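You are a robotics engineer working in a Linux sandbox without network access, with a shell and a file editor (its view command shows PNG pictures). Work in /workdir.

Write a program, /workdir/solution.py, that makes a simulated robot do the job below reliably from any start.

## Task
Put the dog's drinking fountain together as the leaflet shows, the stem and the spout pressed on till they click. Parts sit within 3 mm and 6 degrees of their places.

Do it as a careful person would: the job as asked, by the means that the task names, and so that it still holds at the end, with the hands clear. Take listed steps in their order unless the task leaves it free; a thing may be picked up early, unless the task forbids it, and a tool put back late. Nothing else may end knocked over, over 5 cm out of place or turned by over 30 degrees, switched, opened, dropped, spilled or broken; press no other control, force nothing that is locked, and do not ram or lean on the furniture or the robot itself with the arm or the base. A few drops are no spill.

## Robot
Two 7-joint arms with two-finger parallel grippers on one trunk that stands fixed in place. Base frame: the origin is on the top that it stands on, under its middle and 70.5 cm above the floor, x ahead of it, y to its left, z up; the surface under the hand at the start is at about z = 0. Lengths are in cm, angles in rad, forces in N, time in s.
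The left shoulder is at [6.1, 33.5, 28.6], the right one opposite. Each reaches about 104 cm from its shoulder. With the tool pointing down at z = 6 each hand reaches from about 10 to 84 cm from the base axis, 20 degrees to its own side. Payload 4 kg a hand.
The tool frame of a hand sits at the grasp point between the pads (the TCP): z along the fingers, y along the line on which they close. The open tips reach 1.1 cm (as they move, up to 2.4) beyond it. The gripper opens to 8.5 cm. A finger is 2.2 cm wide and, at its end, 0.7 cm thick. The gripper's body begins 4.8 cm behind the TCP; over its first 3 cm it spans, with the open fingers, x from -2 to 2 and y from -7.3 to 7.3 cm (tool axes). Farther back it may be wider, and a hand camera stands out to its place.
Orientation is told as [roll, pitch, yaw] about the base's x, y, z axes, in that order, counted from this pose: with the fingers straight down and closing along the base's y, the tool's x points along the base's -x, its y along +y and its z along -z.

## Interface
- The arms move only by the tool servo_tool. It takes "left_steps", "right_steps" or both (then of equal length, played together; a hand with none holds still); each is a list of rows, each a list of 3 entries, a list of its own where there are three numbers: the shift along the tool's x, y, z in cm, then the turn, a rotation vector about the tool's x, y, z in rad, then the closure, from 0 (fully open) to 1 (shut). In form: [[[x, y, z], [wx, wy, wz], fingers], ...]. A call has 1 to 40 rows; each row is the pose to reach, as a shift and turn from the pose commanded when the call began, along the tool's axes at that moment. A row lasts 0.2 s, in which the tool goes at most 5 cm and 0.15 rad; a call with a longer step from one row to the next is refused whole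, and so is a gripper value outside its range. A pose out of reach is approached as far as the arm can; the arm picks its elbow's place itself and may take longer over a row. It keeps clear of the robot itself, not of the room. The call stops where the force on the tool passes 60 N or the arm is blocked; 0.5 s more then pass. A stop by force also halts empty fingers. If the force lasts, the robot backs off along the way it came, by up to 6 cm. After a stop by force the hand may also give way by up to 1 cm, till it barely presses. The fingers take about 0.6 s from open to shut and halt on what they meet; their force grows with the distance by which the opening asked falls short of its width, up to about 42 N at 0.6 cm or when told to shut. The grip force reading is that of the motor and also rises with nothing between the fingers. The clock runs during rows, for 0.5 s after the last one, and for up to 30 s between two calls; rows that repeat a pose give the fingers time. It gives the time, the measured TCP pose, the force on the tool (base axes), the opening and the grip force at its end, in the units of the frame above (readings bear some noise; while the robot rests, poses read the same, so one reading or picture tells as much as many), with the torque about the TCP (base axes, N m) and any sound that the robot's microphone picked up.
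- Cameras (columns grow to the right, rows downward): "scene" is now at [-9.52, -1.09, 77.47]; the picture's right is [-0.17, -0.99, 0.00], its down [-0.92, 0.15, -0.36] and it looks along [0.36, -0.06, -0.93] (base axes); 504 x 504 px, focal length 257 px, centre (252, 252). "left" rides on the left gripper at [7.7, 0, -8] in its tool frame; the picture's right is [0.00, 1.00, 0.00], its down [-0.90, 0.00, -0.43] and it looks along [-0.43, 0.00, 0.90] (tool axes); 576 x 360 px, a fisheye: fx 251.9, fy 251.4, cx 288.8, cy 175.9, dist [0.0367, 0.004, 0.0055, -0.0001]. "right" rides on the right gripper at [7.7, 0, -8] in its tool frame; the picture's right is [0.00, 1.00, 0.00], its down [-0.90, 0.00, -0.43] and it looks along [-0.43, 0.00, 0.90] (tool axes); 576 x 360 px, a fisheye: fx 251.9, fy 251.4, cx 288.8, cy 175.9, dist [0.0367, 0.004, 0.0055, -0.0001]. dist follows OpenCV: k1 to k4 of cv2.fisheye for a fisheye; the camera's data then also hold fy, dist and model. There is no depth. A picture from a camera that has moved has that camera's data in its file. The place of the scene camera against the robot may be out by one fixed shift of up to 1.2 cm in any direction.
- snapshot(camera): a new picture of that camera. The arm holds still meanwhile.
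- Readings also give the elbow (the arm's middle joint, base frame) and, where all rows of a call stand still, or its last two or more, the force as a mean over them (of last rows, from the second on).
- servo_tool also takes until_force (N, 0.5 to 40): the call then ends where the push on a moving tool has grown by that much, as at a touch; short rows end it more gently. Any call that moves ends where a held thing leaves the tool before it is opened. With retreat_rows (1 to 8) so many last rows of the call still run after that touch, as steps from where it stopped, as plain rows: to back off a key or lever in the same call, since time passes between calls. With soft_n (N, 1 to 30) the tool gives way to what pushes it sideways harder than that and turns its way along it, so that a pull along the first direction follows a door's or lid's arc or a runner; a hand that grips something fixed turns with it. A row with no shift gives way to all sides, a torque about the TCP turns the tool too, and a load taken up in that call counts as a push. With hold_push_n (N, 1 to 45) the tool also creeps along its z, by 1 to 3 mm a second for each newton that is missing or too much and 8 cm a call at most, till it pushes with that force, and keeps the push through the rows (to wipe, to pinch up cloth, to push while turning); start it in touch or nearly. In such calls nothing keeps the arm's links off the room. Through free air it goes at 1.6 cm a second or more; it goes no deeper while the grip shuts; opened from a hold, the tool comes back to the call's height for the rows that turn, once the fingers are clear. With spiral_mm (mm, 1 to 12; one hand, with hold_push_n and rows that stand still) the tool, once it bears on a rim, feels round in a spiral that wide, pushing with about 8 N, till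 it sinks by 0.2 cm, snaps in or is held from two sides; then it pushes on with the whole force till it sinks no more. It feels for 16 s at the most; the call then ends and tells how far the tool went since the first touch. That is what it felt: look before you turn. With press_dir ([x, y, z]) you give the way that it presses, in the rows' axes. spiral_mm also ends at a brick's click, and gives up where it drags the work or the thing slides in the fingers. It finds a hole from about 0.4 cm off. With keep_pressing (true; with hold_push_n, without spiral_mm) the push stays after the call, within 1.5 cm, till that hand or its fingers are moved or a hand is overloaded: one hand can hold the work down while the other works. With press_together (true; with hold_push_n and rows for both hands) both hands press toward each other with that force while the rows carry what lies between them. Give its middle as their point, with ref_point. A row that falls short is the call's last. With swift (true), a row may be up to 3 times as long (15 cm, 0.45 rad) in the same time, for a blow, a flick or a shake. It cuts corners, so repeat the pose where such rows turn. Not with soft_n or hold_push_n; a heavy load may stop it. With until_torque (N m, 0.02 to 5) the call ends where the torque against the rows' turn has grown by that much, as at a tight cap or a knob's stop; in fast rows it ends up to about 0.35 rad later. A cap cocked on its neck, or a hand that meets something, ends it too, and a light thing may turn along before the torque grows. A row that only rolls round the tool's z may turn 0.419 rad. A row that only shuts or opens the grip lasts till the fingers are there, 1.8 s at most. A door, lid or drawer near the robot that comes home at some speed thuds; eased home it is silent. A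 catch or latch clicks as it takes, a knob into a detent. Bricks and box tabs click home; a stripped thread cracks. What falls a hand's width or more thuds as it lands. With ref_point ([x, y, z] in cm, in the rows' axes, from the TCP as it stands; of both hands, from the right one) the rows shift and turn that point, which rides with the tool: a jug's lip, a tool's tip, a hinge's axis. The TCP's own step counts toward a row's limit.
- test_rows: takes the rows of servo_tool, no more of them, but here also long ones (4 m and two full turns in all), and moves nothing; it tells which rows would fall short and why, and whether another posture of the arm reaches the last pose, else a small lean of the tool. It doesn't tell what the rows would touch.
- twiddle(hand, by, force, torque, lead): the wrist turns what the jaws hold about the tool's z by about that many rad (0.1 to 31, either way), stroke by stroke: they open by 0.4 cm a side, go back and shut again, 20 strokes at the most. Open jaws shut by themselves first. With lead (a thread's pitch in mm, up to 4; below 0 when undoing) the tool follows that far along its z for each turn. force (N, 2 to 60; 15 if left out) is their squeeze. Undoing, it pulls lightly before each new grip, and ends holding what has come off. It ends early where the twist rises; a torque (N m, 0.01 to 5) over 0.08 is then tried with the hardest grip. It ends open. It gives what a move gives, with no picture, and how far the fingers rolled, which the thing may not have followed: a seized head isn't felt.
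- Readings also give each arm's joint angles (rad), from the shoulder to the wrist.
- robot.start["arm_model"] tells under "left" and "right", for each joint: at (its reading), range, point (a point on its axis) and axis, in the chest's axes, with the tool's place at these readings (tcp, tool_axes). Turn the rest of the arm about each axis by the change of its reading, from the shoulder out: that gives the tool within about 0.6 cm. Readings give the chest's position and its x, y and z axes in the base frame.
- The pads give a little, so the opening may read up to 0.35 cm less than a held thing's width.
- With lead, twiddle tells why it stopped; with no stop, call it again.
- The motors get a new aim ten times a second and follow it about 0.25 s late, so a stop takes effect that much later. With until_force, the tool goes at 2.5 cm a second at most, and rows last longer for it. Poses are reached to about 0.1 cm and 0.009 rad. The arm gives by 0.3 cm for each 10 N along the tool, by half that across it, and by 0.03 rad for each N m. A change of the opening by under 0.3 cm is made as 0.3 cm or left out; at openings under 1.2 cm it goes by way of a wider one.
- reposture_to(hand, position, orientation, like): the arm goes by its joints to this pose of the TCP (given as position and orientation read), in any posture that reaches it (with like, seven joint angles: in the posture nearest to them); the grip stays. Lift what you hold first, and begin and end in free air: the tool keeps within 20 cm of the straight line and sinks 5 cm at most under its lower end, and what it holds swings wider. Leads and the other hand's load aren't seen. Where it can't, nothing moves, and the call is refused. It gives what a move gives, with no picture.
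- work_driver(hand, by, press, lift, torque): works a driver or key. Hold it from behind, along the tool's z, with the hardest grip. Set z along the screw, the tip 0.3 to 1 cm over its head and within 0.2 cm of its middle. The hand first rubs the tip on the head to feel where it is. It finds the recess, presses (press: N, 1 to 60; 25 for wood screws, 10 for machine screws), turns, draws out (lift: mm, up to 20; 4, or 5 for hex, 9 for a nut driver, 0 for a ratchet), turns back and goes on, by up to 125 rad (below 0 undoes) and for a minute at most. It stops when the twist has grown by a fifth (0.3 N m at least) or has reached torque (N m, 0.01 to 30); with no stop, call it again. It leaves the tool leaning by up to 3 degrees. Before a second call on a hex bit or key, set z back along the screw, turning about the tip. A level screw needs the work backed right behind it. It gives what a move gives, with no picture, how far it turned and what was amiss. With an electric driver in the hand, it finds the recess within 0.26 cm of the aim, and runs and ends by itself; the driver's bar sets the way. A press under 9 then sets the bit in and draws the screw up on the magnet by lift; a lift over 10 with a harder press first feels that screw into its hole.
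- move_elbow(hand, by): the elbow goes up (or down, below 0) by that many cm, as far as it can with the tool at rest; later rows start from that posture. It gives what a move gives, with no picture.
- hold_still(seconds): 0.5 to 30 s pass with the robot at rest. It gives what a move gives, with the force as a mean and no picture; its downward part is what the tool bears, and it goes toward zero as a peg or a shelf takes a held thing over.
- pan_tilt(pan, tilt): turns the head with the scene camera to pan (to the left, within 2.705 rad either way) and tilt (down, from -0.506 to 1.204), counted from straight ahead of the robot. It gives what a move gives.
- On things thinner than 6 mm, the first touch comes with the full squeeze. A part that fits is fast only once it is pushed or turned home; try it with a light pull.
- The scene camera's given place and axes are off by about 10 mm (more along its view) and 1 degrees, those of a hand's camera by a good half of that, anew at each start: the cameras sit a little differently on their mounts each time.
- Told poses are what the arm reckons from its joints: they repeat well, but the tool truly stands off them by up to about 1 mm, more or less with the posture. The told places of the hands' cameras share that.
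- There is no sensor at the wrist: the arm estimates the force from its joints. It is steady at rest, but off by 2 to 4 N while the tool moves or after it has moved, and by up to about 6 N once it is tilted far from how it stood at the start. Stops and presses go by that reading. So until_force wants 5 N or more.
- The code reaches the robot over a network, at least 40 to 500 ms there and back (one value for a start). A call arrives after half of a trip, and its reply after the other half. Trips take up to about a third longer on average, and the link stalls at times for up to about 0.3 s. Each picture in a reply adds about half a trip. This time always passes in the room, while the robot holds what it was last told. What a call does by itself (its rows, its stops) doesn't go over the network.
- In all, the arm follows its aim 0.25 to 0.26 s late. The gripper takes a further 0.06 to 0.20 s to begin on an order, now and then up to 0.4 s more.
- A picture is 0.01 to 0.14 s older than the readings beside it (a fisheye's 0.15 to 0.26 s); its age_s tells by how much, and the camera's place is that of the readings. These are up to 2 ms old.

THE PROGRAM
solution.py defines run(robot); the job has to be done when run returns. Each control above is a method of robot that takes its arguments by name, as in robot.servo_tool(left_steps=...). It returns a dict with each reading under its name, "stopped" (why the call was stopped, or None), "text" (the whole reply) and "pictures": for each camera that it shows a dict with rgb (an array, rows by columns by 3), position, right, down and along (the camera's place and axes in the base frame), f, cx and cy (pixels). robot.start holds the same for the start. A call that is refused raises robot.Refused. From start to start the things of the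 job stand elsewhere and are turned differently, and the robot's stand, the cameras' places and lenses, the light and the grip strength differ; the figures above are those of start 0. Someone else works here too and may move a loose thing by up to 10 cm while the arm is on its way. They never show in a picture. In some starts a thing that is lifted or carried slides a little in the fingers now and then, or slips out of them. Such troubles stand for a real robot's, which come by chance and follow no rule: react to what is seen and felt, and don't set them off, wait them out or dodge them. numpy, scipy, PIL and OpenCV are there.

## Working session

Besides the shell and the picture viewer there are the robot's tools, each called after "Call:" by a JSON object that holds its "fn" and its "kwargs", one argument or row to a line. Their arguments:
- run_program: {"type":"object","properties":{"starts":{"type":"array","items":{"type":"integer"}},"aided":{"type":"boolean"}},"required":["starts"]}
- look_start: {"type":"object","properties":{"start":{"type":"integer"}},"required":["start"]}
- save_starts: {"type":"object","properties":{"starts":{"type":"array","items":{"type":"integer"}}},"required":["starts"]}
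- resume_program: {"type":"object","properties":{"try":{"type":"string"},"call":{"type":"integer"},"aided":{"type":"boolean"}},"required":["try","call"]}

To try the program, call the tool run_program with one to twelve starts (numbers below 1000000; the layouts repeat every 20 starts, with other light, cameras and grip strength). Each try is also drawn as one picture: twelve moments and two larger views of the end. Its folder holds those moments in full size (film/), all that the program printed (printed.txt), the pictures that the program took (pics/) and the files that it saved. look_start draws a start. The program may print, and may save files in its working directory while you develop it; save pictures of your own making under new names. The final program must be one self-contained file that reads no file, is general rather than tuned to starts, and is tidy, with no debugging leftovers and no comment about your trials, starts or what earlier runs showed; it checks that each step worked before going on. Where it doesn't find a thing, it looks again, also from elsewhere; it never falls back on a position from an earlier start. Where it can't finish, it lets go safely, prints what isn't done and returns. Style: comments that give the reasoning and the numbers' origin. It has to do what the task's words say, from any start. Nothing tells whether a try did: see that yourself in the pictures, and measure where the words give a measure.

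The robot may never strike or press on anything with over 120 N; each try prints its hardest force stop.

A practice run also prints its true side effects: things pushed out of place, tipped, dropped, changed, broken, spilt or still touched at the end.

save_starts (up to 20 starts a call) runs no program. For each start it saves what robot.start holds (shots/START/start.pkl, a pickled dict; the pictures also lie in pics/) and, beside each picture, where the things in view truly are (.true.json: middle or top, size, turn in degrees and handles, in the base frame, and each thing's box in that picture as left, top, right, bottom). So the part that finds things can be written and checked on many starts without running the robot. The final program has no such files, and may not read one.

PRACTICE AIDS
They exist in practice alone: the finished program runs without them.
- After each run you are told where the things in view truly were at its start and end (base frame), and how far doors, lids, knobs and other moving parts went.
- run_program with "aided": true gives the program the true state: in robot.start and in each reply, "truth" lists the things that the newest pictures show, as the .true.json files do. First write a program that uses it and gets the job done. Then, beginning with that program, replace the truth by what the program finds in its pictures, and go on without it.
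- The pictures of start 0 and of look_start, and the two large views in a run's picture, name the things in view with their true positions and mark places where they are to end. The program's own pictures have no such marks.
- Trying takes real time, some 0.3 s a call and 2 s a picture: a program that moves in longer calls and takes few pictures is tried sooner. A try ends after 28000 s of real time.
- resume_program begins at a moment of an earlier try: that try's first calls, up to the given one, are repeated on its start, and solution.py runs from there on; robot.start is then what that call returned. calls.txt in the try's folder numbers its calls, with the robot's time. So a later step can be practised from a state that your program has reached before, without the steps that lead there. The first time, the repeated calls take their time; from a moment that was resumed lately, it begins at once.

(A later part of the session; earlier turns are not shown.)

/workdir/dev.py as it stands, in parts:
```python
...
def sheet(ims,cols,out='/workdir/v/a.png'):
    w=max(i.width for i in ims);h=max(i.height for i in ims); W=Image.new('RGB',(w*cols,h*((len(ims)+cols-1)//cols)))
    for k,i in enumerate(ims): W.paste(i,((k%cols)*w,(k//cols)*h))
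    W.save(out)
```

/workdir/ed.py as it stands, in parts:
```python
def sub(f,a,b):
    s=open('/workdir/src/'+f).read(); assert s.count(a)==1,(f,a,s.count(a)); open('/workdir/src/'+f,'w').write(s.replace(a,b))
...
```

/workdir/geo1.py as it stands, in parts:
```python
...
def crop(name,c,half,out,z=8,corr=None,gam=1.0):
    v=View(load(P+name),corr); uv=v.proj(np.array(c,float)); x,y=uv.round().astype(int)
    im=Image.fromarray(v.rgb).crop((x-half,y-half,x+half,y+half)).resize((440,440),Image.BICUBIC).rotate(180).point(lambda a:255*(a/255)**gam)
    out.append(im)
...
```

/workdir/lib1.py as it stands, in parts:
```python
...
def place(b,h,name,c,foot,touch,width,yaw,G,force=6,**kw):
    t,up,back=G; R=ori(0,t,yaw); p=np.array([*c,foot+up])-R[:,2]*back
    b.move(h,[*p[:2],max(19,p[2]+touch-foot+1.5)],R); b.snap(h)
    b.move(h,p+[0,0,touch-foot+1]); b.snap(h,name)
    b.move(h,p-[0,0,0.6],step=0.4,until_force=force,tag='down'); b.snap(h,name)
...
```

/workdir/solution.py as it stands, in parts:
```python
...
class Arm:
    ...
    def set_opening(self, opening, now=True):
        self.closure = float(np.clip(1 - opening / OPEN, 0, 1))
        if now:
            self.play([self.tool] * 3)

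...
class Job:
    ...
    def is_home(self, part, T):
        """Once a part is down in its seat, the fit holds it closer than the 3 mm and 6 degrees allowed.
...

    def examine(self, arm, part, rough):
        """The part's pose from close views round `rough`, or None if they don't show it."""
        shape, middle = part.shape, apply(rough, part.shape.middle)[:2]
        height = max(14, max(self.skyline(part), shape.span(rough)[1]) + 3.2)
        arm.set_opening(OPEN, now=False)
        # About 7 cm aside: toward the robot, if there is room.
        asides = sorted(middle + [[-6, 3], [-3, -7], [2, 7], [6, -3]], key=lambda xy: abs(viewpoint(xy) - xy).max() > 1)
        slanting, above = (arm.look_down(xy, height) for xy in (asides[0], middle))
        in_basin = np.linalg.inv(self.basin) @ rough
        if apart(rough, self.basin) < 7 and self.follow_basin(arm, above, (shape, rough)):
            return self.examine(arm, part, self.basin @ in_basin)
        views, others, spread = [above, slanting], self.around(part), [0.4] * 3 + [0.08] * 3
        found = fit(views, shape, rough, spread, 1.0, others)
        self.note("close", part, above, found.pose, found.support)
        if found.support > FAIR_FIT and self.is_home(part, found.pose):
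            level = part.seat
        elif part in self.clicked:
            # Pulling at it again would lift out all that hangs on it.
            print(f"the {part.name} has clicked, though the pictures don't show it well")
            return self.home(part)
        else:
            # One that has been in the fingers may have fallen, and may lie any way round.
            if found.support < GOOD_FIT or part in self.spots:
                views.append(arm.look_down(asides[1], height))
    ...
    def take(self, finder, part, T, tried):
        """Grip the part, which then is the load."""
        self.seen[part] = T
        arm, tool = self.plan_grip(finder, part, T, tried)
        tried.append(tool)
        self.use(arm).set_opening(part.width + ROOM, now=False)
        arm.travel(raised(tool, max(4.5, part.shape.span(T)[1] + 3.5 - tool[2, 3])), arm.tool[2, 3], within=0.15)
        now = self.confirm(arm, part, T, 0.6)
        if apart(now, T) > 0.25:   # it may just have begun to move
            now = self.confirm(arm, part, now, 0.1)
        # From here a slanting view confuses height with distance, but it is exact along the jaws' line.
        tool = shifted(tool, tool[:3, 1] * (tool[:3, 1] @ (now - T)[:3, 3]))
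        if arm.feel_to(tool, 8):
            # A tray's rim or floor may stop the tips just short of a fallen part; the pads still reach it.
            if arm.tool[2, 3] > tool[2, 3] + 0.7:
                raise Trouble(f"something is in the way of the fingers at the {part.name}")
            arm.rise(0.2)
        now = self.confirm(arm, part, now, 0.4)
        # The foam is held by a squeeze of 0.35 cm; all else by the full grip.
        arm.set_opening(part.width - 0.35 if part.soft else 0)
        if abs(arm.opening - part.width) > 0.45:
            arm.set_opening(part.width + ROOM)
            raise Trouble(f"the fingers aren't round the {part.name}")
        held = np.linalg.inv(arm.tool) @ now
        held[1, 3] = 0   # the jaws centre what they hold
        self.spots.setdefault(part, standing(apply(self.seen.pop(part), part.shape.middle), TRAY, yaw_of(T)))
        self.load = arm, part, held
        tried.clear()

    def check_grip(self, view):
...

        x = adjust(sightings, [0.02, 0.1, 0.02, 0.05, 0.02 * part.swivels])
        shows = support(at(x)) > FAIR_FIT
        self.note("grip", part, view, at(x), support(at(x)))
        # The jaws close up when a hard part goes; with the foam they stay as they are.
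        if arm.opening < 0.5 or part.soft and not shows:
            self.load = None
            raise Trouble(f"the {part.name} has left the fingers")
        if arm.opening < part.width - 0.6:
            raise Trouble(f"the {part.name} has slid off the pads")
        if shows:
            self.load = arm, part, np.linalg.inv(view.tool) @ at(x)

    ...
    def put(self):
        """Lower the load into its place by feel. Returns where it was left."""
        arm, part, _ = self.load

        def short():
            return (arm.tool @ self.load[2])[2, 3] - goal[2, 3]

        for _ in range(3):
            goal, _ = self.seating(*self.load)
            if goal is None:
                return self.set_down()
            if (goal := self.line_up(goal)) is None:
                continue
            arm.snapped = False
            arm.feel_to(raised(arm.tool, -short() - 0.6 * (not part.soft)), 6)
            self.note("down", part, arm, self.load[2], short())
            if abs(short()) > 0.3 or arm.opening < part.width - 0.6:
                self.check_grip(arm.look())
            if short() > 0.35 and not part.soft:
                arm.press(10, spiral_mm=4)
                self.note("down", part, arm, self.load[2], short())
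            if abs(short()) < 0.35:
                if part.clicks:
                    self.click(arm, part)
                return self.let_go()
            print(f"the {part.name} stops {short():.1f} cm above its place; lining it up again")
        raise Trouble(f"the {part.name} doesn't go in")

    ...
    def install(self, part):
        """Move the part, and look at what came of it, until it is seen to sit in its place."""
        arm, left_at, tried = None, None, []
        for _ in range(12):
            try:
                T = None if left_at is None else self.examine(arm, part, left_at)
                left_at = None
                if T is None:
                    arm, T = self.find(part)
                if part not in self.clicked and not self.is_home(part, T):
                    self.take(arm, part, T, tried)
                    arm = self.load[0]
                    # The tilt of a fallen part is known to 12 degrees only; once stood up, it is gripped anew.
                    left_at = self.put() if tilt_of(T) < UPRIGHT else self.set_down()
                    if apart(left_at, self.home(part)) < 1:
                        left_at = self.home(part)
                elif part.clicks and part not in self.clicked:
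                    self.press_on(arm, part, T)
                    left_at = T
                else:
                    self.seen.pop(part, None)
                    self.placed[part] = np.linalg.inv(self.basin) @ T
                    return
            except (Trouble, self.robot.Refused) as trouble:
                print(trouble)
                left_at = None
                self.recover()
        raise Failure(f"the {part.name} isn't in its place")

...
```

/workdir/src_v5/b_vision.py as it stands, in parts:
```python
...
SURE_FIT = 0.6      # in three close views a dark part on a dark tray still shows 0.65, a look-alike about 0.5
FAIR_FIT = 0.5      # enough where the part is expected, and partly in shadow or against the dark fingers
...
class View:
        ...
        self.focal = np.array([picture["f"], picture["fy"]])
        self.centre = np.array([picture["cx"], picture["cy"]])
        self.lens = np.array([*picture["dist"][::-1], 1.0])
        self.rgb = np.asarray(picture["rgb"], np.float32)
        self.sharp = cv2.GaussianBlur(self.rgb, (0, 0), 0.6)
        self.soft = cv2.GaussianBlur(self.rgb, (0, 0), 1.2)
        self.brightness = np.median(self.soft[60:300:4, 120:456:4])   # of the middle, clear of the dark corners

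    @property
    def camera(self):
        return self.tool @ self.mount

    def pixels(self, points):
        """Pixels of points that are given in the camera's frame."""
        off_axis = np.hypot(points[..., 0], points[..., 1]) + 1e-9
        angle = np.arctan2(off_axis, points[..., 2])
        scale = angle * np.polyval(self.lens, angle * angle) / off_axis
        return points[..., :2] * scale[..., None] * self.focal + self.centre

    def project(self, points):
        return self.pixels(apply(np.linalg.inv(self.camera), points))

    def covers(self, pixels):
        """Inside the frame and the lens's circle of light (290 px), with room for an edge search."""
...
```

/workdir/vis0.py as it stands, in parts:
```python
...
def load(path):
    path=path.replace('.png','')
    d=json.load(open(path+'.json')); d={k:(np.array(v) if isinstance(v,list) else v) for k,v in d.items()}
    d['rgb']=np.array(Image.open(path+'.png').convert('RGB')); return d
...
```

```bash
cd /workdir; python3 - <<'E'
from ed import *
sub(p,'''    @property
    def drop(self):
''','''    @property
    def pinched(self):
        """The jaws' opening while they hold it: the foam is held by a squeeze of 0.35 cm, all else by the full grip."""
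        return self.width - 0.35 * self.soft

    @property
    def drop(self):
''')
sub(j,'''        # The foam is held by a squeeze of 0.35 cm; all else by the full grip.
        arm.set_opening(part.width - 0.35 if part.soft else 0)
        if abs(arm.opening - part.width) > 0.45:
''','''        arm.set_opening(part.pinched if part.soft else 0)
        if abs(arm.opening - part.pinched) > 0.45:
''')
sub(j,'''        if arm.opening < part.width - 0.6:
            raise''','''        if arm.opening < part.pinched - 0.6:
            raise''')
sub(j,'''or arm.opening < part.width - 0.6:
                self.check''','''or arm.opening < part.pinched - 0.6:
                self.check''')
sub(j,'''    def examine(self, arm, part, rough):
        """The part's pose from close views round `rough`, or None if they don't show it."""
''','''    def examine(self, arm, part, rough, expected=False):
        """The part's pose from close views round `rough`, or None if they don't show it.

        expected: it has just been left there. Otherwise more proof is wanted, since
        the basin's own circles look somewhat like a part in its place.
        """
''')
sub(j,'''            return self.examine(arm, part, self.basin @ in_basin)
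''','''            return self.examine(arm, part, self.basin @ in_basin, expected)
''')
sub(j,'''        if found.support > FAIR_FIT and self.is_home(part, found.pose):
''','''        if found.support > (FAIR_FIT if expected else SURE_FIT) and self.is_home(part, found.pose):
''')
sub(j,'''self.examine(arm, part, left_at)
''','''self.examine(arm, part, left_at, expected=True)
''')
E
./build.sh; python3 -c "import solution"; awk 'length>120{print FILENAME": "FNR": "length}' solution.py; python3 -m pyflakes solution.py 2>&1 | head; grep -n -i "note(\|open(\|truth\|pickle\|debug\|trial\|start [0-9]" solution.py | head; wc -l solution.py; cat src/a_geometry.py src/b_vision.py | grep -n "#\|\"\"\"" | cut -c1-170 | head -120
```

```text
python3.13: No module named pyflakes
1511 solution.py
1:# ---------------------------------------------------------------- poses
8:    """A 4x4 pose."""
25:    """The pose of an upright part whose foot is at height z."""
30:    """T shifted by x[:3] and turned by x[3:] about its own origin, both in the outer axes."""
43:    """T turned about one of its own points."""
49:    """Fingers down, the wrist leaning by `lean` toward the direction `yaw`, away from the camera."""
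58:    """The yaw of tool_axes, read from the jaws' line, which stays level however the hand leans."""
79:    """The level distance between two poses."""
88:    """Of (thing, cost) pairs the one with the least cost, or (None, inf)."""
93:    """How far the fingertips stand beyond the TCP: 1.1 cm open, 2.4 cm shut, on a 5.7 cm link."""
97:# ---------------------------------------------------------------- shapes
99:# A cue weighs red, green and blue so that it is higher inside an edge than outside it.
100:# ANY takes a colour step of either sign: bare steel, gloss and shading have no fixed one.
102:BLUE, TEAL, BLACK = (0.0, -1.5, 1.5), (-1.0, 1.0, 0.0), (1.0, -1.0, -1.0)   # black: dark, and not teal
106:    """A part's edges and solids, in cm from the middle of its foot, z along its axis.
116:    """
125:        self.hull = np.vstack(hull or [[0, 0, 0]])   # points on its outside
134:        """The heights of its lowest and highest point at pose T."""
139:        """Rows of point, tangent, outward direction and cue that show to a camera at `eye`."""
167:        # An outline against the part's own body has no contrast.
171:        """Which points have a solid, grown by `grow`, between them and the eye."""
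190:    """The straight edges of one quarter, repeated in all four."""
195:# All sizes were measured on the parts, by fitting circles to hand-camera pictures from many sides.
213:    tone=(BLACK, -0.8))   # -0.6 or more; the empty seat, which has its outline, gives -0.9 or less
219:    tone=(BLUE, 0.22))   # 0.3 or more; the trays and the basin give up to 0.2
250:    """The hand in the tool frame: boxes for pads, links and palm, and the pads' light side strips."""
266:    """The room that the hand takes, as low and high corners in the tool frame.
269:    """
280:    """The corners of hand_boxes in the base frame, box by box."""
283:# ---------------------------------------------------------------- seeing
285:# The hand camera's told place in the tool frame; its true place is `mount`, found at each start.
287:EDGE_STEP = 0.035   # a colour step of this share of the brightness counts as an edge; grain gives a third of it
288:FEW_POINTS = 25     # fewer edge points than this fit nearly anything
289:GOOD_FIT = 0.7      # a part in plain view shows 0.8 to 1 of its edge points, a look-alike up to about 0.6
290:SURE_FIT = 0.6      # in three close views a dark part on a dark tray still shows 0.65, a look-alike about 0.5
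291:FAIR_FIT = 0.5      # enough where the part is expected, and partly in shadow or against the dark fingers
292:UPRIGHT = 0.13      # the fitted tilt of a small part that stands level stays under this many rad
296:    """One picture of a hand's fisheye camera."""
310:        self.brightness = np.median(self.soft[60:300:4, 120:456:4])   # of the middle, clear of the dark corners
317:        """Pixels of points that are given in the camera's frame."""
327:        """Inside the frame and the lens's circle of light (290 px), with room for an edge search."""
333:        """Which points (base frame) are in the picture and not behind the hand or the others."""
341:        """The edge rows of a shape at pose T that should show."""
347:        """Pixels and outward normals of edge rows, for one pose or a stack of poses."""
361:        """The step of the cue across each pixel, as a share of the brightness there."""
368:        """The strongest fitting edge within `window` px of each row: its pixel, the normal, and if there is one."""
370:        # The shapes are good to half a millimetre, which is more than a pixel from close by.
384:        """For a stack of nearby poses: the sum of their edges' strengths, over the third that clutter gives."""
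393:        """For each edge point that should show: whether the picture has an edge within a pixel or so."""
398:        """Whether the shape's cue, as a share of the picture's brightness, reaches its least value.
401:        """
412:    support: float    # the share of its edge points that the pictures confirm
413:    evidence: float   # their number, less those expected by chance: it ranks poses that show unlike detail
427:    """Of a stack of nearby poses, the one whose edges lie best on the pictures', and its score."""
433:    """Robust least squares on edges, from x = 0 with the prior standard deviations `spread`.
436:    """
456:            # Neighbouring edge points err alike, so each counts as if it were good to 1 px only.
465:    """Poses round T on a line or a square grid, along one or two directions."""
474:    """Poses within `reach` of T on its level, in steps of 2.5 px."""
479:    """A shape's pose near `guess`: a level search within `reach`, then least squares about its middle."""
492:    """The best few poses of (pose, score) pairs, each two of which put one of the points over `gap` apart."""
501:    """Fits of a shape, in any of its resting poses, anywhere under the camera; the best first.
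505:    """
518:    """The pose of a part that lies any way round near `rough`, from pictures taken from several places.
522:    """
537:            tried.append((T, score if shape.span(T)[0] > -0.7 else -np.inf))   # nothing lies under the table
539:    # The two ends of a part look much alike, so each is also tried end for end.
```

```bash
cd /workdir; cp solution.py final_candidate1.py; md5sum solution.py
```

```text
e854574428d020e313aed9e4caf10d6b  solution.py
```

Call:
{"fn": "run_program", "kwargs": {
  "starts": [3000,3101,3202,3303,3404,3505,3606,3707,3808,3909],
  "aided": false
}}

```text
start 3000: the program ran to its end; ended at 385 s after 237 calls; force stops 0; side effects: none; picture: runs/032_start3000/film.png
truly, at the start (base frame, cm): fountain basin middle [28.1, -7.3, 3.5], turned -78.0 degrees; fountain pump middle [23.7, 22.6, 2.7], turned -80.0 degrees; foam sleeve middle [22.1, 32.0, 1.6], turned -80.0 degrees; filter holder middle [32.3, 30.2, 1.9], turned -80.0 degrees; drinking dish middle [29.1, -44.3, 1.7], turned -97.0 degrees; carbon filter middle [26.3, -29.4, 1.5], turned -97.0 degrees; carbon filter middle [35.3, -30.5, 1.5], turned -97.0 degrees; riser stem middle [25.1, 14.7, 4.7], turned -80.0 degrees; fountain spout middle [35.0, 16.0, 2.0], turned -80.0 degrees; fountain leaflet middle [54.0, 18.0, 13.3], turned -90.0 degrees; filter tray middle [29.7, -39.4, 0.6], turned -97.0 degrees; coffee dripper middle [50.7, -67.8, 15.9], turned 170.0 degrees; coffee pad middle [40.0, -62.5, 1.8], turned 0.0 degrees; coffee pad middle [40.0, -62.5, 0.6], turned 0.0 degrees; coffee carafe middle [50.4, -67.7, 5.8], turned 170.0 degrees; pump tray middle [28.3, 25.4, 1.2], turned -80.0 degrees
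truly, at the end (base frame, cm): fountain basin middle [18.4, -6.8, 3.5], turned -79.0 degrees; filter holder middle [18.5, -6.8, 6.7], turned -79.0 degrees; drinking dish middle [18.5, -6.9, 9.5], turned -52.0 degrees; carbon filter middle [19.3, -10.9, 6.7], turned -154.0 degrees; riser stem middle [18.5, -6.8, 8.5], turned -94.0 degrees; fountain spout middle [18.5, -6.8, 12.9], turned -82.0 degrees; coffee dripper middle [50.7, -67.8, 15.9], turned 170.0 degrees; coffee mill crank middle [29.0, -78.7, 19.8], turned to 0.0 degrees (shut 0.0, open 360.0); filter tray middle [29.7, -39.4, 0.6], turned -97.0 degrees; coffee pad middle [40.0, -62.5, 1.8], turned 0.0 degrees; coffee pad middle [40.0, -62.5, 0.6], turned 0.0 degrees; coffee mill middle [29.0, -72.0, 8.3], turned -90.0 degrees; coffee mill drawer middle [26.8, -72.0, 3.2], slid to 0.0 (shut 0.0, open 7.5); coffee carafe middle [50.4, -67.7, 5.8], turned 170.0 degrees; pump tray middle [28.3, 25.4, 1.2], turned -80.0 degrees; cup of coffee beans middle [36.0, -83.0, 3.5], turned 0.0 degrees
truly, parts that move: coffee mill drawer slides from 0 (shut) to 75 (open) mm: 0 at the start, 0 to 0 on the way, 0 at the end; coffee mill crank turns from 0 (shut) to 360 (open) degrees: 0 at the start, 0 to 0 on the way, 0 at the end

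start 3101: the program ran to its end; ended at 422 s after 232 calls; force stops 0; side effects: none; picture: runs/032_start3101/film.png
truly, at the start (base frame, cm): fountain basin middle [28.0, -7.7, 3.5], turned -91.0 degrees; fountain pump middle [25.5, 23.0, 2.7], turned -86.0 degrees; foam sleeve middle [24.8, 32.5, 1.6], turned -86.0 degrees; filter holder middle [34.9, 29.7, 1.9], turned -86.0 degrees; drinking dish middle [29.5, -46.8, 1.7], turned -79.0 degrees; carbon filter middle [22.4, -33.4, 1.5], turned -79.0 degrees; carbon filter middle [31.2, -31.7, 1.5], turned -79.0 degrees; riser stem middle [26.0, 15.1, 4.7], turned -86.0 degrees; fountain spout middle [36.0, 15.2, 2.0], turned -86.0 degrees; coffee dripper middle [50.7, -67.8, 15.9], turned 170.0 degrees; fountain leaflet middle [54.0, 18.0, 13.3], turned -90.0 degrees; coffee carafe middle [50.4, -67.7, 5.8], turned 170.0 degrees; coffee pad middle [40.0, -62.5, 1.8], turned 0.0 degrees; coffee pad middle [40.0, -62.5, 0.6], turned 0.0 degrees; filter tray middle [28.5, -41.9, 0.6], turned -79.0 degrees; coffee mill middle [29.0, -72.0, 8.3], turned -90.0 degrees
truly, at the end (base frame, cm): fountain basin middle [28.0, -7.7, 3.5], turned -91.0 degrees; filter holder middle [28.0, -7.7, 6.7], turned -91.0 degrees; drinking dish middle [28.1, -7.7, 9.5], turned -35.0 degrees; carbon filter middle [28.0, -11.9, 6.7], turned -151.0 degrees; riser stem middle [28.0, -7.7, 8.5], turned -71.0 degrees; fountain spout middle [28.0, -7.7, 12.9], turned -86.0 degrees; filter tray middle [28.5, -41.9, 0.6], turned -79.0 degrees; coffee dripper middle [50.7, -67.8, 15.9], turned 170.0 degrees; coffee mill crank middle [29.0, -78.7, 19.8], turned to 0.0 degrees (shut 0.0, open 360.0); coffee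 pad middle [40.0, -62.5, 1.8], turned 0.0 degrees; coffee pad middle [40.0, -62.5, 0.6], turned 0.0 degrees; coffee mill middle [29.0, -72.0, 8.3], turned -90.0 degrees; coffee mill drawer middle [26.8, -72.0, 3.2], slid to 0.0 (shut 0.0, open 7.5); coffee carafe middle [50.4, -67.7, 5.8], turned 170.0 degrees; pump tray middle [30.3, 25.4, 1.2], turned -86.0 degrees; cup of coffee beans middle [36.0, -83.0, 3.5], turned 0.0 degrees
truly, parts that move: coffee mill drawer slides from 0 (shut) to 75 (open) mm: 0 at the start, 0 to 0 on the way, 0 at the end; coffee mill crank turns from 0 (shut) to 360 (open) degrees: 0 at the start, 0 to 0 on the way, 0 at the end

start 3202: the program ran to its end; ended at 328 s after 235 calls; force stops 0; side effects: none; picture: runs/032_start3202/film.png
truly, at the start (base frame, cm): fountain basin middle [22.9, -2.3, 3.5], turned -97.0 degrees; fountain pump middle [21.7, 25.2, 2.7], turned -90.0 degrees; foam sleeve middle [21.7, 34.7, 1.6], turned -90.0 degrees; filter holder middle [31.5, 31.2, 1.9], turned -90.0 degrees; drinking dish middle [26.0, -39.7, 1.7], turned -92.0 degrees; carbon filter middle [21.9, -25.1, 1.5], turned -92.0 degrees; carbon filter middle [30.9, -25.3, 1.5], turned -92.0 degrees; riser stem middle [21.7, 17.2, 4.7], turned -90.0 degrees; fountain spout middle [31.7, 16.7, 2.0], turned -90.0 degrees; fountain leaflet middle [49.0, 23.0, 13.3], turned -90.0 degrees; filter tray middle [26.1, -34.7, 0.6], turned -92.0 degrees; pump tray middle [26.7, 27.2, 1.2], turned -90.0 degrees; coffee dripper middle [45.7, -62.8, 15.9], turned 170.0 degrees; coffee pad middle [35.0, -57.5, 1.8], turned 0.0 degrees
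truly, at the end (base frame, cm): fountain basin middle [22.9, -2.3, 3.5], turned -97.0 degrees; foam sleeve middle [22.9, -2.3, 2.8], turned -95.0 degrees; filter holder middle [23.0, -2.2, 6.7], turned -97.0 degrees; drinking dish middle [23.0, -2.3, 9.5], turned -59.0 degrees; carbon filter middle [22.5, -6.5, 6.7], turned -178.0 degrees; riser stem middle [23.0, -2.3, 8.5], turned -75.0 degrees; fountain spout middle [23.0, -2.3, 12.9], turned -90.0 degrees; coffee dripper middle [45.7, -62.8, 15.9], turned 170.0 degrees; coffee mill crank middle [24.0, -73.7, 19.8], turned to 0.0 degrees (shut 0.0, open 360.0); coffee pad middle [35.0, -57.5, 1.8], turned 0.0 degrees; coffee pad middle [35.0, -57.5, 0.6], turned 0.0 degrees; coffee mill middle [24.0, -67.0, 8.3], turned -90.0 degrees; coffee carafe middle [45.4, -62.7, 5.8], turned 170.0 degrees; coffee mill drawer middle [21.8, -67.0, 3.2], slid to 0.0 (shut 0.0, open 7.5); filter tray middle [26.1, -34.7, 0.6], turned -92.0 degrees; pump tray middle [26.7, 27.2, 1.2], turned -90.0 degrees
truly, parts that move: coffee mill crank turns from 0 (shut) to 360 (open) degrees: 0 at the start, 0 to 0 on the way, 0 at the end; coffee mill drawer slides from 0 (shut) to 75 (open) mm: 0 at the start, 0 to 0 on the way, 0 at the end

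start 3303: the program ran to its end; ended at 455 s after 249 calls; force stops 0; side effects: none; picture: runs/032_start3303/film.png
truly, at the start (base frame, cm): fountain basin middle [24.5, -7.4, 3.5], turned -90.0 degrees; fountain pump middle [20.4, 27.9, 2.7], turned -90.0 degrees; foam sleeve middle [20.4, 37.4, 1.6], turned -90.0 degrees; filter holder middle [30.2, 33.9, 1.9], turned -90.0 degrees; drinking dish middle [25.2, -39.6, 1.7], turned -92.0 degrees; carbon filter middle [21.1, -25.0, 1.5], turned -92.0 degrees; carbon filter middle [30.1, -25.2, 1.5], turned -92.0 degrees; riser stem middle [20.3, 19.9, 4.7], turned -90.0 degrees; fountain spout middle [30.3, 19.4, 2.0], turned -90.0 degrees; fountain leaflet middle [48.4, 24.2, 13.3], turned -89.0 degrees; filter tray middle [25.3, -34.6, 0.6], turned -92.0 degrees; pump tray middle [25.4, 29.9, 1.2], turned -90.0 degrees
truly, at the end (base frame, cm): fountain basin middle [24.5, -7.4, 3.5], turned -90.0 degrees; filter holder middle [24.5, -7.3, 6.7], turned -90.0 degrees; drinking dish middle [24.5, -7.5, 9.5], turned -47.0 degrees; carbon filter middle [24.5, -11.5, 6.7], turned -177.0 degrees; riser stem middle [24.5, -7.4, 8.5], turned -60.0 degrees; fountain spout middle [24.5, -7.4, 12.9], turned -90.0 degrees; coffee dripper middle [45.7, -62.8, 15.9], turned 170.0 degrees; coffee mill crank middle [24.0, -73.7, 19.8], turned to 0.0 degrees (shut 0.0, open 360.0); coffee pad middle [35.0, -57.5, 1.8], turned 0.0 degrees; coffee pad middle [35.0, -57.5, 0.6], turned 0.0 degrees; coffee mill middle [24.0, -67.0, 8.3], turned -90.0 degrees; coffee carafe middle [45.4, -62.7, 5.8], turned 170.0 degrees; coffee mill drawer middle [21.8, -67.0, 3.2], slid to 0.0 (shut 0.0, open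 7.5); filter tray middle [25.3, -34.6, 0.6], turned -92.0 degrees; pump tray middle [25.3, 29.9, 1.2], turned -90.0 degrees; fountain leaflet middle [48.4, 24.2, 13.3], turned -89.0 degrees
truly, parts that move: coffee mill drawer slides from 0 (shut) to 75 (open) mm: 0 at the start, 0 to 0 on the way, 0 at the end; coffee mill crank turns from 0 (shut) to 360 (open) degrees: 0 at the start, 0 to 0 on the way, 0 at the end
the foam sleeve isn't where it was seen

start 3404: the program ran to its end; ended at 395 s after 235 calls; force stops 0; side effects: none; picture: runs/032_start3404/film.png
truly, at the start (base frame, cm): fountain basin middle [24.1, -2.6, 3.5], turned -95.0 degrees; fountain pump middle [19.0, 26.0, 2.7], turned -86.0 degrees; foam sleeve middle [18.4, 35.5, 1.6], turned -86.0 degrees; filter holder middle [28.4, 32.7, 1.9], turned -86.0 degrees; drinking dish middle [24.4, -39.9, 1.7], turned -94.0 degrees; carbon filter middle [20.9, -25.2, 1.5], turned -94.0 degrees; carbon filter middle [29.9, -25.8, 1.5], turned -94.0 degrees; riser stem middle [19.5, 18.1, 4.7], turned -86.0 degrees; fountain spout middle [29.5, 18.2, 2.0], turned -86.0 degrees; fountain leaflet middle [49.0, 23.0, 13.3], turned -90.0 degrees; filter tray middle [24.8, -35.0, 0.6], turned -94.0 degrees; pump tray middle [23.9, 28.4, 1.2], turned -86.0 degrees; coffee dripper middle [45.7, -62.8, 15.9], turned 170.0 degrees; coffee pad middle [35.0, -57.5, 1.8], turned 0.0 degrees
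truly, at the end (base frame, cm): fountain basin middle [24.1, -2.6, 3.5], turned -95.0 degrees; foam sleeve middle [23.9, -2.7, 2.8], turned -116.0 degrees; filter holder middle [24.0, -2.7, 6.7], turned -95.0 degrees; drinking dish middle [24.0, -2.7, 9.5], turned -63.0 degrees; carbon filter middle [23.6, -7.0, 6.7], turned -166.0 degrees; riser stem middle [24.0, -2.7, 8.5], turned -73.0 degrees; fountain spout middle [24.0, -2.7, 12.9], turned -86.0 degrees; coffee dripper middle [45.7, -62.8, 15.9], turned 170.0 degrees; coffee mill crank middle [24.0, -73.7, 19.8], turned to 0.0 degrees (shut 0.0, open 360.0); coffee pad middle [35.0, -57.5, 1.8], turned 0.0 degrees; coffee pad middle [35.0, -57.5, 0.6], turned 0.0 degrees; coffee mill middle [24.0, -67.0, 8.3], turned -90.0 degrees; coffee carafe middle [45.4, -62.7, 5.8], turned 170.0 degrees; coffee mill drawer middle [21.8, -67.0, 3.2], slid to 0.0 (shut 0.0, open 7.5); filter tray middle [24.8, -35.0, 0.6], turned -94.0 degrees; pump tray middle [23.9, 28.4, 1.2], turned -86.0 degrees
truly, parts that move: coffee mill drawer slides from 0 (shut) to 75 (open) mm: 0 at the start, 0 to 0 on the way, 0 at the end; coffee mill crank turns from 0 (shut) to 360 (open) degrees: 0 at the start, 0 to 0 on the way, 0 at the end

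start 3505: the program ran to its end; ended at 368 s after 251 calls; force stops 0; side effects: none; picture: runs/032_start3505/film.png
truly, at the start (base frame, cm): fountain basin middle [30.8, -5.1, 3.5], turned -91.0 degrees; fountain pump middle [26.0, 23.0, 2.7], turned -91.0 degrees; foam sleeve middle [26.1, 32.5, 1.6], turned -91.0 degrees; filter holder middle [35.9, 28.8, 1.9], turned -91.0 degrees; drinking dish middle [29.4, -46.1, 1.7], turned -84.0 degrees; carbon filter middle [23.5, -32.1, 1.5], turned -84.0 degrees; carbon filter middle [32.5, -31.3, 1.5], turned -84.0 degrees; riser stem middle [25.8, 15.0, 4.7], turned -91.0 degrees; fountain spout middle [35.8, 14.3, 2.0], turned -91.0 degrees; fountain leaflet middle [54.0, 18.0, 13.3], turned -90.0 degrees; filter tray middle [28.9, -41.1, 0.6], turned -84.0 degrees; pump tray middle [31.0, 24.9, 1.2], turned -91.0 degrees
truly, at the end (base frame, cm): fountain basin middle [30.8, -5.1, 3.5], turned -91.0 degrees; foam sleeve middle [30.8, -5.1, 2.8], turned -107.0 degrees; filter holder middle [30.9, -5.2, 6.7], turned -90.0 degrees; drinking dish middle [30.9, -5.3, 9.5], turned -37.0 degrees; carbon filter middle [30.8, -9.4, 6.7], turned -156.0 degrees; riser stem middle [30.8, -5.2, 8.5], turned -106.0 degrees; fountain spout middle [30.8, -5.2, 12.9], turned -91.0 degrees; coffee dripper middle [50.7, -67.8, 15.9], turned 170.0 degrees; filter tray middle [28.9, -41.2, 0.6], turned -84.0 degrees; coffee mill crank middle [29.0, -78.7, 19.8], turned to 0.0 degrees (shut 0.0, open 360.0); coffee pad middle [40.0, -62.5, 1.8], turned 0.0 degrees; coffee pad middle [40.0, -62.5, 0.6], turned 0.0 degrees; coffee mill middle [29.0, -72.0, 8.3], turned -90.0 degrees; coffee mill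 drawer middle [26.8, -72.0, 3.2], slid to 0.0 (shut 0.0, open 7.5); coffee carafe middle [50.4, -67.7, 5.8], turned 170.0 degrees; pump tray middle [31.0, 24.9, 1.2], turned -91.0 degrees
truly, parts that move: coffee mill drawer slides from 0 (shut) to 75 (open) mm: 0 at the start, 0 to 0 on the way, 0 at the end; coffee mill crank turns from 0 (shut) to 360 (open) degrees: 0 at the start, 0 to 0 on the way, 0 at the end
the dish has left the fingers

start 3606: the program ran to its end; ended at 375 s after 234 calls; force stops 0; side effects: none; picture: runs/032_start3606/film.png
truly, at the start (base frame, cm): fountain basin middle [27.8, -15.8, 3.5], turned -98.0 degrees; fountain pump middle [23.1, 15.7, 2.7], turned -88.0 degrees; foam sleeve middle [22.6, 25.2, 1.6], turned -88.0 degrees; filter holder middle [32.6, 22.1, 1.9], turned -88.0 degrees; drinking dish middle [29.7, -51.1, 1.7], turned -87.0 degrees; carbon filter middle [24.4, -36.9, 1.5], turned -87.0 degrees; carbon filter middle [33.4, -36.4, 1.5], turned -87.0 degrees; riser stem middle [23.4, 7.7, 4.7], turned -88.0 degrees; fountain spout middle [33.4, 7.7, 2.0], turned -88.0 degrees; coffee dripper middle [50.7, -72.8, 15.9], turned 170.0 degrees; filter tray middle [29.4, -46.1, 0.6], turned -87.0 degrees; coffee pad middle [40.0, -67.5, 1.8], turned 0.0 degrees; fountain leaflet middle [52.5, 13.8, 13.3], turned -89.0 degrees; coffee pad middle [40.0, -67.5, 0.6], turned 0.0 degrees; coffee carafe middle [50.4, -72.7, 5.8], turned 170.0 degrees; coffee mill crank middle [29.0, -83.7, 19.8], turned to 0.0 degrees (shut 0.0, open 360.0)
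truly, at the end (base frame, cm): fountain basin middle [27.8, -15.8, 3.5], turned -98.0 degrees; filter holder middle [27.8, -15.9, 6.7], turned -98.0 degrees; drinking dish middle [27.7, -16.0, 9.5], turned 3.0 degrees; carbon filter middle [27.1, -20.1, 6.7], turned -156.0 degrees; fountain spout middle [27.7, -15.9, 12.9], turned -86.0 degrees; filter tray middle [29.4, -46.1, 0.6], turned -87.0 degrees; coffee pad middle [40.0, -67.5, 1.8], turned 0.0 degrees; coffee dripper middle [50.7, -72.8, 15.9], turned 170.0 degrees; coffee pad middle [40.0, -67.5, 0.6], turned 0.0 degrees; coffee mill crank middle [29.0, -83.7, 19.8], turned to 0.0 degrees (shut 0.0, open 360.0); coffee mill middle [29.0, -77.0, 8.3], turned -90.0 degrees; coffee mill drawer middle [26.8, -77.0, 3.2], slid to 0.0 (shut 0.0, open 7.5); coffee carafe middle [50.4, -72.7, 5.8], turned 170.0 degrees; pump tray middle [28.0, 17.9, 1.2], turned -88.0 degrees
truly, parts that move: coffee mill crank turns from 0 (shut) to 360 (open) degrees: 0 at the start, 0 to 0 on the way, 0 at the end; coffee mill drawer slides from 0 (shut) to 75 (open) mm: 0 at the start, 0 to 0 on the way, 0 at the end

start 3707: the program ran to its end; ended at 346 s after 236 calls; force stops 0; side effects: none; picture: runs/032_start3707/film.png
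truly, at the start (base frame, cm): fountain basin middle [29.9, -12.9, 3.5], turned -86.0 degrees; fountain pump middle [25.5, 21.4, 2.7], turned -92.0 degrees; foam sleeve middle [25.8, 30.9, 1.6], turned -92.0 degrees; filter holder middle [35.5, 27.1, 1.9], turned -92.0 degrees; drinking dish middle [27.7, -46.9, 1.7], turned -93.0 degrees; carbon filter middle [24.0, -32.1, 1.5], turned -93.0 degrees; carbon filter middle [33.0, -32.6, 1.5], turned -93.0 degrees; riser stem middle [25.2, 13.4, 4.7], turned -92.0 degrees; fountain spout middle [35.2, 12.6, 2.0], turned -92.0 degrees; fountain leaflet middle [54.0, 18.0, 13.3], turned -90.0 degrees; filter tray middle [28.0, -41.9, 0.6], turned -93.0 degrees; coffee dripper middle [50.7, -67.8, 15.9], turned 170.0 degrees; pump tray middle [30.6, 23.3, 1.2], turned -92.0 degrees; coffee pad middle [40.0, -62.5, 1.8], turned 0.0 degrees; coffee pad middle [40.0, -62.5, 0.6], turned 0.0 degrees; coffee carafe middle [50.4, -67.7, 5.8], turned 170.0 degrees
truly, at the end (base frame, cm): fountain basin middle [29.9, -12.7, 3.5], turned -87.0 degrees; foam sleeve middle [29.8, -12.8, 2.8], turned -109.0 degrees; filter holder middle [29.9, -12.9, 6.7], turned -87.0 degrees; drinking dish middle [30.0, -12.9, 9.5], turned -33.0 degrees; carbon filter middle [30.1, -17.1, 6.7], turned -150.0 degrees; riser stem middle [29.9, -12.8, 8.5], turned -106.0 degrees; fountain spout middle [29.9, -12.9, 12.9], turned -92.0 degrees; coffee dripper middle [50.7, -67.8, 15.9], turned 170.0 degrees; coffee mill crank middle [29.0, -78.7, 19.8], turned to 0.0 degrees (shut 0.0, open 360.0); filter tray middle [28.0, -41.9, 0.6], turned -93.0 degrees; coffee pad middle [40.0, -62.5, 1.8], turned 0.0 degrees; coffee pad middle [40.0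, -62.5, 0.6], turned 0.0 degrees; coffee mill middle [29.0, -72.0, 8.3], turned -90.0 degrees; coffee mill drawer middle [26.8, -72.0, 3.2], slid to 0.0 (shut 0.0, open 7.5); coffee carafe middle [50.4, -67.7, 5.8], turned 170.0 degrees; pump tray middle [30.6, 23.3, 1.2], turned -92.0 degrees
truly, parts that move: coffee mill drawer slides from 0 (shut) to 75 (open) mm: 0 at the start, 0 to 0 on the way, 0 at the end; coffee mill crank turns from 0 (shut) to 360 (open) degrees: 0 at the start, 0 to 0 on the way, 0 at the end

start 3808: the program ran to its end; ended at 357 s after 240 calls; force stops 0; side effects: none; picture: runs/032_start3808/film.png
truly, at the start (base frame, cm): fountain basin middle [30.6, -10.5, 3.5], turned -96.0 degrees; fountain pump middle [24.7, 23.5, 2.7], turned -88.0 degrees; foam sleeve middle [24.3, 33.0, 1.6], turned -88.0 degrees; filter holder middle [34.2, 29.8, 1.9], turned -88.0 degrees; drinking dish middle [28.2, -48.8, 1.7], turned -89.0 degrees; carbon filter middle [23.4, -34.4, 1.5], turned -89.0 degrees; carbon filter middle [32.4, -34.2, 1.5], turned -89.0 degrees; riser stem middle [24.9, 15.5, 4.7], turned -88.0 degrees; fountain spout middle [34.9, 15.3, 2.0], turned -88.0 degrees; coffee dripper middle [50.7, -67.8, 15.9], turned 170.0 degrees; fountain leaflet middle [53.6, 19.1, 13.3], turned -88.0 degrees; coffee carafe middle [50.4, -67.7, 5.8], turned 170.0 degrees; coffee pad middle [40.0, -62.5, 1.8], turned 0.0 degrees; filter tray middle [28.1, -43.8, 0.6], turned -89.0 degrees; coffee pad middle [40.0, -62.5, 0.6], turned 0.0 degrees; pump tray middle [29.6, 25.6, 1.2], turned -88.0 degrees
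truly, at the end (base frame, cm): fountain basin middle [30.6, -10.5, 3.5], turned -96.0 degrees; filter holder middle [30.5, -10.5, 6.7], turned -96.0 degrees; drinking dish middle [30.5, -10.5, 9.5], turned 2.0 degrees; carbon filter middle [30.2, -14.7, 6.7], turned -157.0 degrees; riser stem middle [30.5, -10.5, 8.5], turned -73.0 degrees; fountain spout middle [30.5, -10.5, 12.9], turned -166.0 degrees; filter tray middle [28.1, -43.8, 0.6], turned -89.0 degrees; coffee dripper middle [50.7, -67.8, 15.9], turned 170.0 degrees; coffee mill crank middle [29.0, -78.7, 19.8], turned to 0.0 degrees (shut 0.0, open 360.0); coffee pad middle [40.0, -62.5, 1.8], turned 0.0 degrees; coffee pad middle [40.0, -62.5, 0.6], turned 0.0 degrees; coffee mill middle [29.0, -72.0, 8.3], turned -90.0 degrees; coffee mill drawer middle [26.8, -72.0, 3.2], slid to 0.0 (shut 0.0, open 7.5); coffee carafe middle [50.4, -67.7, 5.8], turned 170.0 degrees; pump tray middle [29.6, 25.6, 1.2], turned -88.0 degrees; cup of coffee beans middle [36.0, -83.0, 3.5], turned 0.0 degrees
truly, parts that move: coffee mill drawer slides from 0 (shut) to 75 (open) mm: 0 at the start, 0 to 0 on the way, 0 at the end; coffee mill crank turns from 0 (shut) to 360 (open) degrees: 0 at the start, 0 to 0 on the way, 0 at the end
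the spout isn't where it was seen

start 3909: the program ran to its end; ended at 325 s after 237 calls; force stops 0; side effects: none; picture: runs/032_start3909/film.png
truly, at the start (base frame, cm): fountain basin middle [24.9, -6.2, 3.5], turned -86.0 degrees; fountain pump middle [19.7, 27.3, 2.7], turned -93.0 degrees; foam sleeve middle [20.2, 36.8, 1.6], turned -93.0 degrees; filter holder middle [29.8, 32.8, 1.9], turned -93.0 degrees; drinking dish middle [24.6, -42.1, 1.7], turned -90.0 degrees; carbon filter middle [20.1, -27.7, 1.5], turned -90.0 degrees; carbon filter middle [29.1, -27.6, 1.5], turned -90.0 degrees; riser stem middle [19.2, 19.4, 4.7], turned -93.0 degrees; fountain spout middle [29.2, 18.3, 2.0], turned -93.0 degrees; fountain leaflet middle [48.9, 23.6, 13.3], turned -91.0 degrees; coffee dripper middle [45.7, -62.8, 15.9], turned 170.0 degrees; filter tray middle [24.6, -37.1, 0.6], turned -90.0 degrees; pump tray middle [24.8, 29.0, 1.2], turned -93.0 degrees; coffee pad middle [35.0, -57.5, 1.8], turned 0.0 degrees; coffee carafe middle [45.4, -62.7, 5.8], turned 170.0 degrees; coffee pad middle [35.0, -57.5, 0.6], turned 0.0 degrees
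truly, at the end (base frame, cm): fountain basin middle [24.9, -6.2, 3.5], turned -86.0 degrees; foam sleeve middle [25.0, -6.2, 2.8], turned -111.0 degrees; filter holder middle [25.0, -6.2, 6.7], turned -85.0 degrees; drinking dish middle [25.0, -6.2, 9.5], turned -60.0 degrees; carbon filter middle [25.4, -10.4, 6.7], turned -156.0 degrees; riser stem middle [25.0, -6.2, 8.5], turned -95.0 degrees; fountain spout middle [25.0, -6.2, 12.9], turned -93.0 degrees; coffee dripper middle [45.7, -62.8, 15.9], turned 170.0 degrees; coffee mill crank middle [24.0, -73.7, 19.8], turned to 0.0 degrees (shut 0.0, open 360.0); coffee pad middle [35.0, -57.5, 1.8], turned 0.0 degrees; coffee pad middle [35.0, -57.5, 0.6], turned 0.0 degrees; coffee mill middle [24.0, -67.0, 8.3], turned -90.0 degrees; coffee carafe middle [45.4, -62.7, 5.8], turned 170.0 degrees; filter tray middle [24.6, -37.1, 0.6], turned -90.0 degrees; coffee mill drawer middle [21.8, -67.0, 3.2], slid to 0.0 (shut 0.0, open 7.5); pump tray middle [24.8, 29.0, 1.2], turned -93.0 degrees
truly, parts that move: coffee mill drawer slides from 0 (shut) to 75 (open) mm: 0 at the start, 0 to 0 on the way, 0 at the end; coffee mill crank turns from 0 (shut) to 360 (open) degrees: 0 at the start, 0 to 0 on the way, 0 at the end
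```

```bash
cd /workdir; ls runs/032_start3000 runs/032_start3000/film; ls runs/032_start3000/pics | wc -l; ls runs/032_start3000/pics | sed -n '1,8p'; sed -n '1,6p;95,104p' runs/032_start3000/calls.txt | cut -c1-200; cat runs/032_start3000/pics/$(ls runs/032_start3000/pics | grep json | tail -1) | cut -c1-500
```

```text
runs/032_start3000:
calls.txt
film
film.png
pics
printed.txt
solution.py

runs/032_start3000/film:
00_0s.png
01_27s.png
02_54s.png
03_86s.png
04_103s.png
05_130s.png
06_154s.png
07_192s.png
08_226s.png
09_270s.png
10_335s.png
11_385s.png
176
000_left.json
000_left.png
000_right.json
000_right.png
000_scene.json
000_scene.png
009_right.json
009_right.png
1 1.4 s servo_tool
2 16.3 s reposture_to
3 17.6 s servo_tool
4 22.3 s reposture_to
5 24.2 s servo_tool
6 27.1 s servo_tool
95 169.0 s snapshot
96 170.3 s servo_tool
97 172.2 s servo_tool
98 174.3 s servo_tool
99 176.4 s servo_tool
100 178.1 s servo_tool
101 179.8 s servo_tool
102 180.8 s servo_tool
103 182.3 s servo_tool
104 182.5 s snapshot
{"position": [18.6, -6.84, 26.76], "right": [0.0011, 1.0, 0.0019], "down": [0.9657, -0.0016, 0.2597], "along": [0.2597, 0.0016, -0.9657], "f": 251.9, "cx": 288.8, "cy": 175.9, "fy": 251.4, "dist": [0.0367, 0.004, 0.0055, -0.0001], "model": "fisheye", "age_s": 0.209}
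```

View /workdir/runs/032_start3000/film.png

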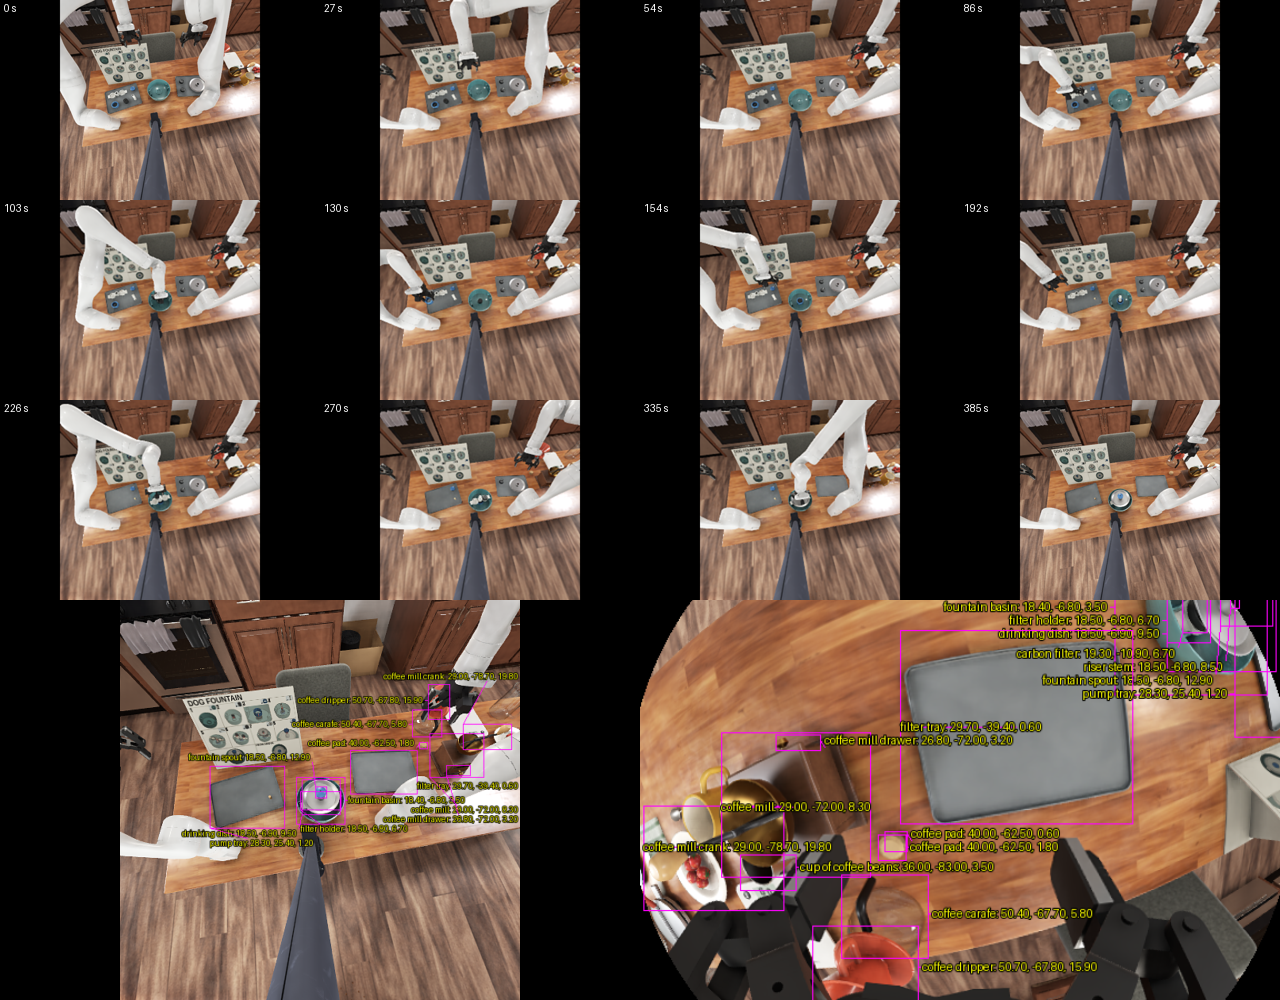

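```bash
cd /workdir; cat > sheet.py <<'E'
"""sheet.py PREFIX: per run, the basin from above after the sleeve, after the second filter and at the end"""
import sys,glob,json,numpy as np
from PIL import Image,ImageDraw
rows=[]
for d in sorted(glob.glob('runs/'+sys.argv[1]+'*')):
    P=[(int(f.split('/')[-1][:3]),f[:-5],json.load(open(f))) for f in sorted(glob.glob(d+'/pics/*.json')) if 'scene' not in f][2:]
    b=np.array(P[-1][2]['position'][:2]); off=lambda p:np.linalg.norm(np.array(p[2]['position'][:2])-b)
    low=lambda p:p[2]['position'][2]<25
    # a close look is a slanting picture and then one from above, two calls apart
    above=[q for p,q in zip(P,P[1:]) if low(q) and q[0]-p[0]<=3 and abs(p[2]['position'][2]-q[2]['position'][2])<2 and 5<np.linalg.norm(np.array(p[2]['position'][:2])-q[2]['position'][:2])<9]
    mid=[p for p in above if off(p)<1]; fil=[p for p in above if 3.5<off(p)<5]
    pick=[mid[1],fil[-1],P[-1]]; row=[]
    for n,f,c in pick:
        v=np.array([*b,5.0])-c['position']; x,y,z=(v@c[k] for k in('right','down','along')); r=np.hypot(x,y); t=np.arctan2(r,z)
        u,w=c['cx']+c['f']*t*x/r,c['cy']+c['f']*t*y/r
        im=Image.open(f+'.png').convert('RGB').crop((int(u-125),int(w-115),int(u+125),int(w+115))).rotate(180)
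        ImageDraw.Draw(im).text((3,3),'%s #%d'%(d.split('start')[1],n),fill=(255,255,0)); row.append(im)
    rows.append(row)
W=Image.new('RGB',(250*6,230*((len(rows)+1)//2)))
for i,row in enumerate(rows):
    for k,im in enumerate(row): W.paste(im,(250*(k+3*(i%2)),230*(i//2)))
W.save('v/sheet.png')
E
python3 sheet.py 032; python3 - <<'E'
import glob,json
from PIL import Image,ImageDraw
fs=[f for f in sorted(glob.glob('/workdir/runs/032_start3000/pics/*.json')) if 'scene' not in f][2:10]
W=Image.new('RGB',(288*4,360))
for k,f in enumerate(fs):
    c=json.load(open(f)); print(f.split('/')[-1],c['position'])
    im=Image.open(f[:-5]+'.png').rotate(180).resize((288,180)); ImageDraw.Draw(im).text((3,3),f.split('/')[-1],fill=(255,255,0)); W.paste(im,(288*(k%4),180*(k//4)))
W.save('/workdir/v/a.png')
E
sed -n '6,24p' runs/032_start3000/calls.txt | tr '\n' ';'
```

```text
009_right.json [26.87, -2.17, 35.1]
012_right.json [28.1, -7.37, 33.19]
015_right.json [28.04, -7.35, 23.3]
017_right.json [26.98, -1.99, 35.27]
020_right.json [18.53, -6.94, 33.23]
022_right.json [18.49, -7.02, 23.25]
025_right.json [18.47, -6.79, 31.36]
027_right.json [25.74, -37.02, 33.4]
6 27.1 s servo_tool;7 27.3 s snapshot;8 31.2 s servo_tool;9 31.4 s snapshot;10 34.7 s servo_tool;11 34.9 s snapshot;12 37.3 s servo_tool;13 37.5 s snapshot;14 41.5 s servo_tool;15 41.8 s snapshot;16 45.1 s servo_tool;17 45.3 s snapshot;18 47.4 s servo_tool;19 47.6 s snapshot;20 51.4 s servo_tool;21 51.6 s snapshot;22 54.4 s servo_tool;23 58.1 s servo_tool;24 58.3 s snapshot;Traceback (most recent call last):
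  File "/workdir/sheet.py", line 12, in <module>
    pick=[mid[1],fil[-1],P[-1]]; row=[]
                 ~~~^^^^
IndexError: list index out of range
```

View /workdir/v/sheet.png

```text
The path /workdir/v/sheet.png does not exist. Please provide a valid path.
```

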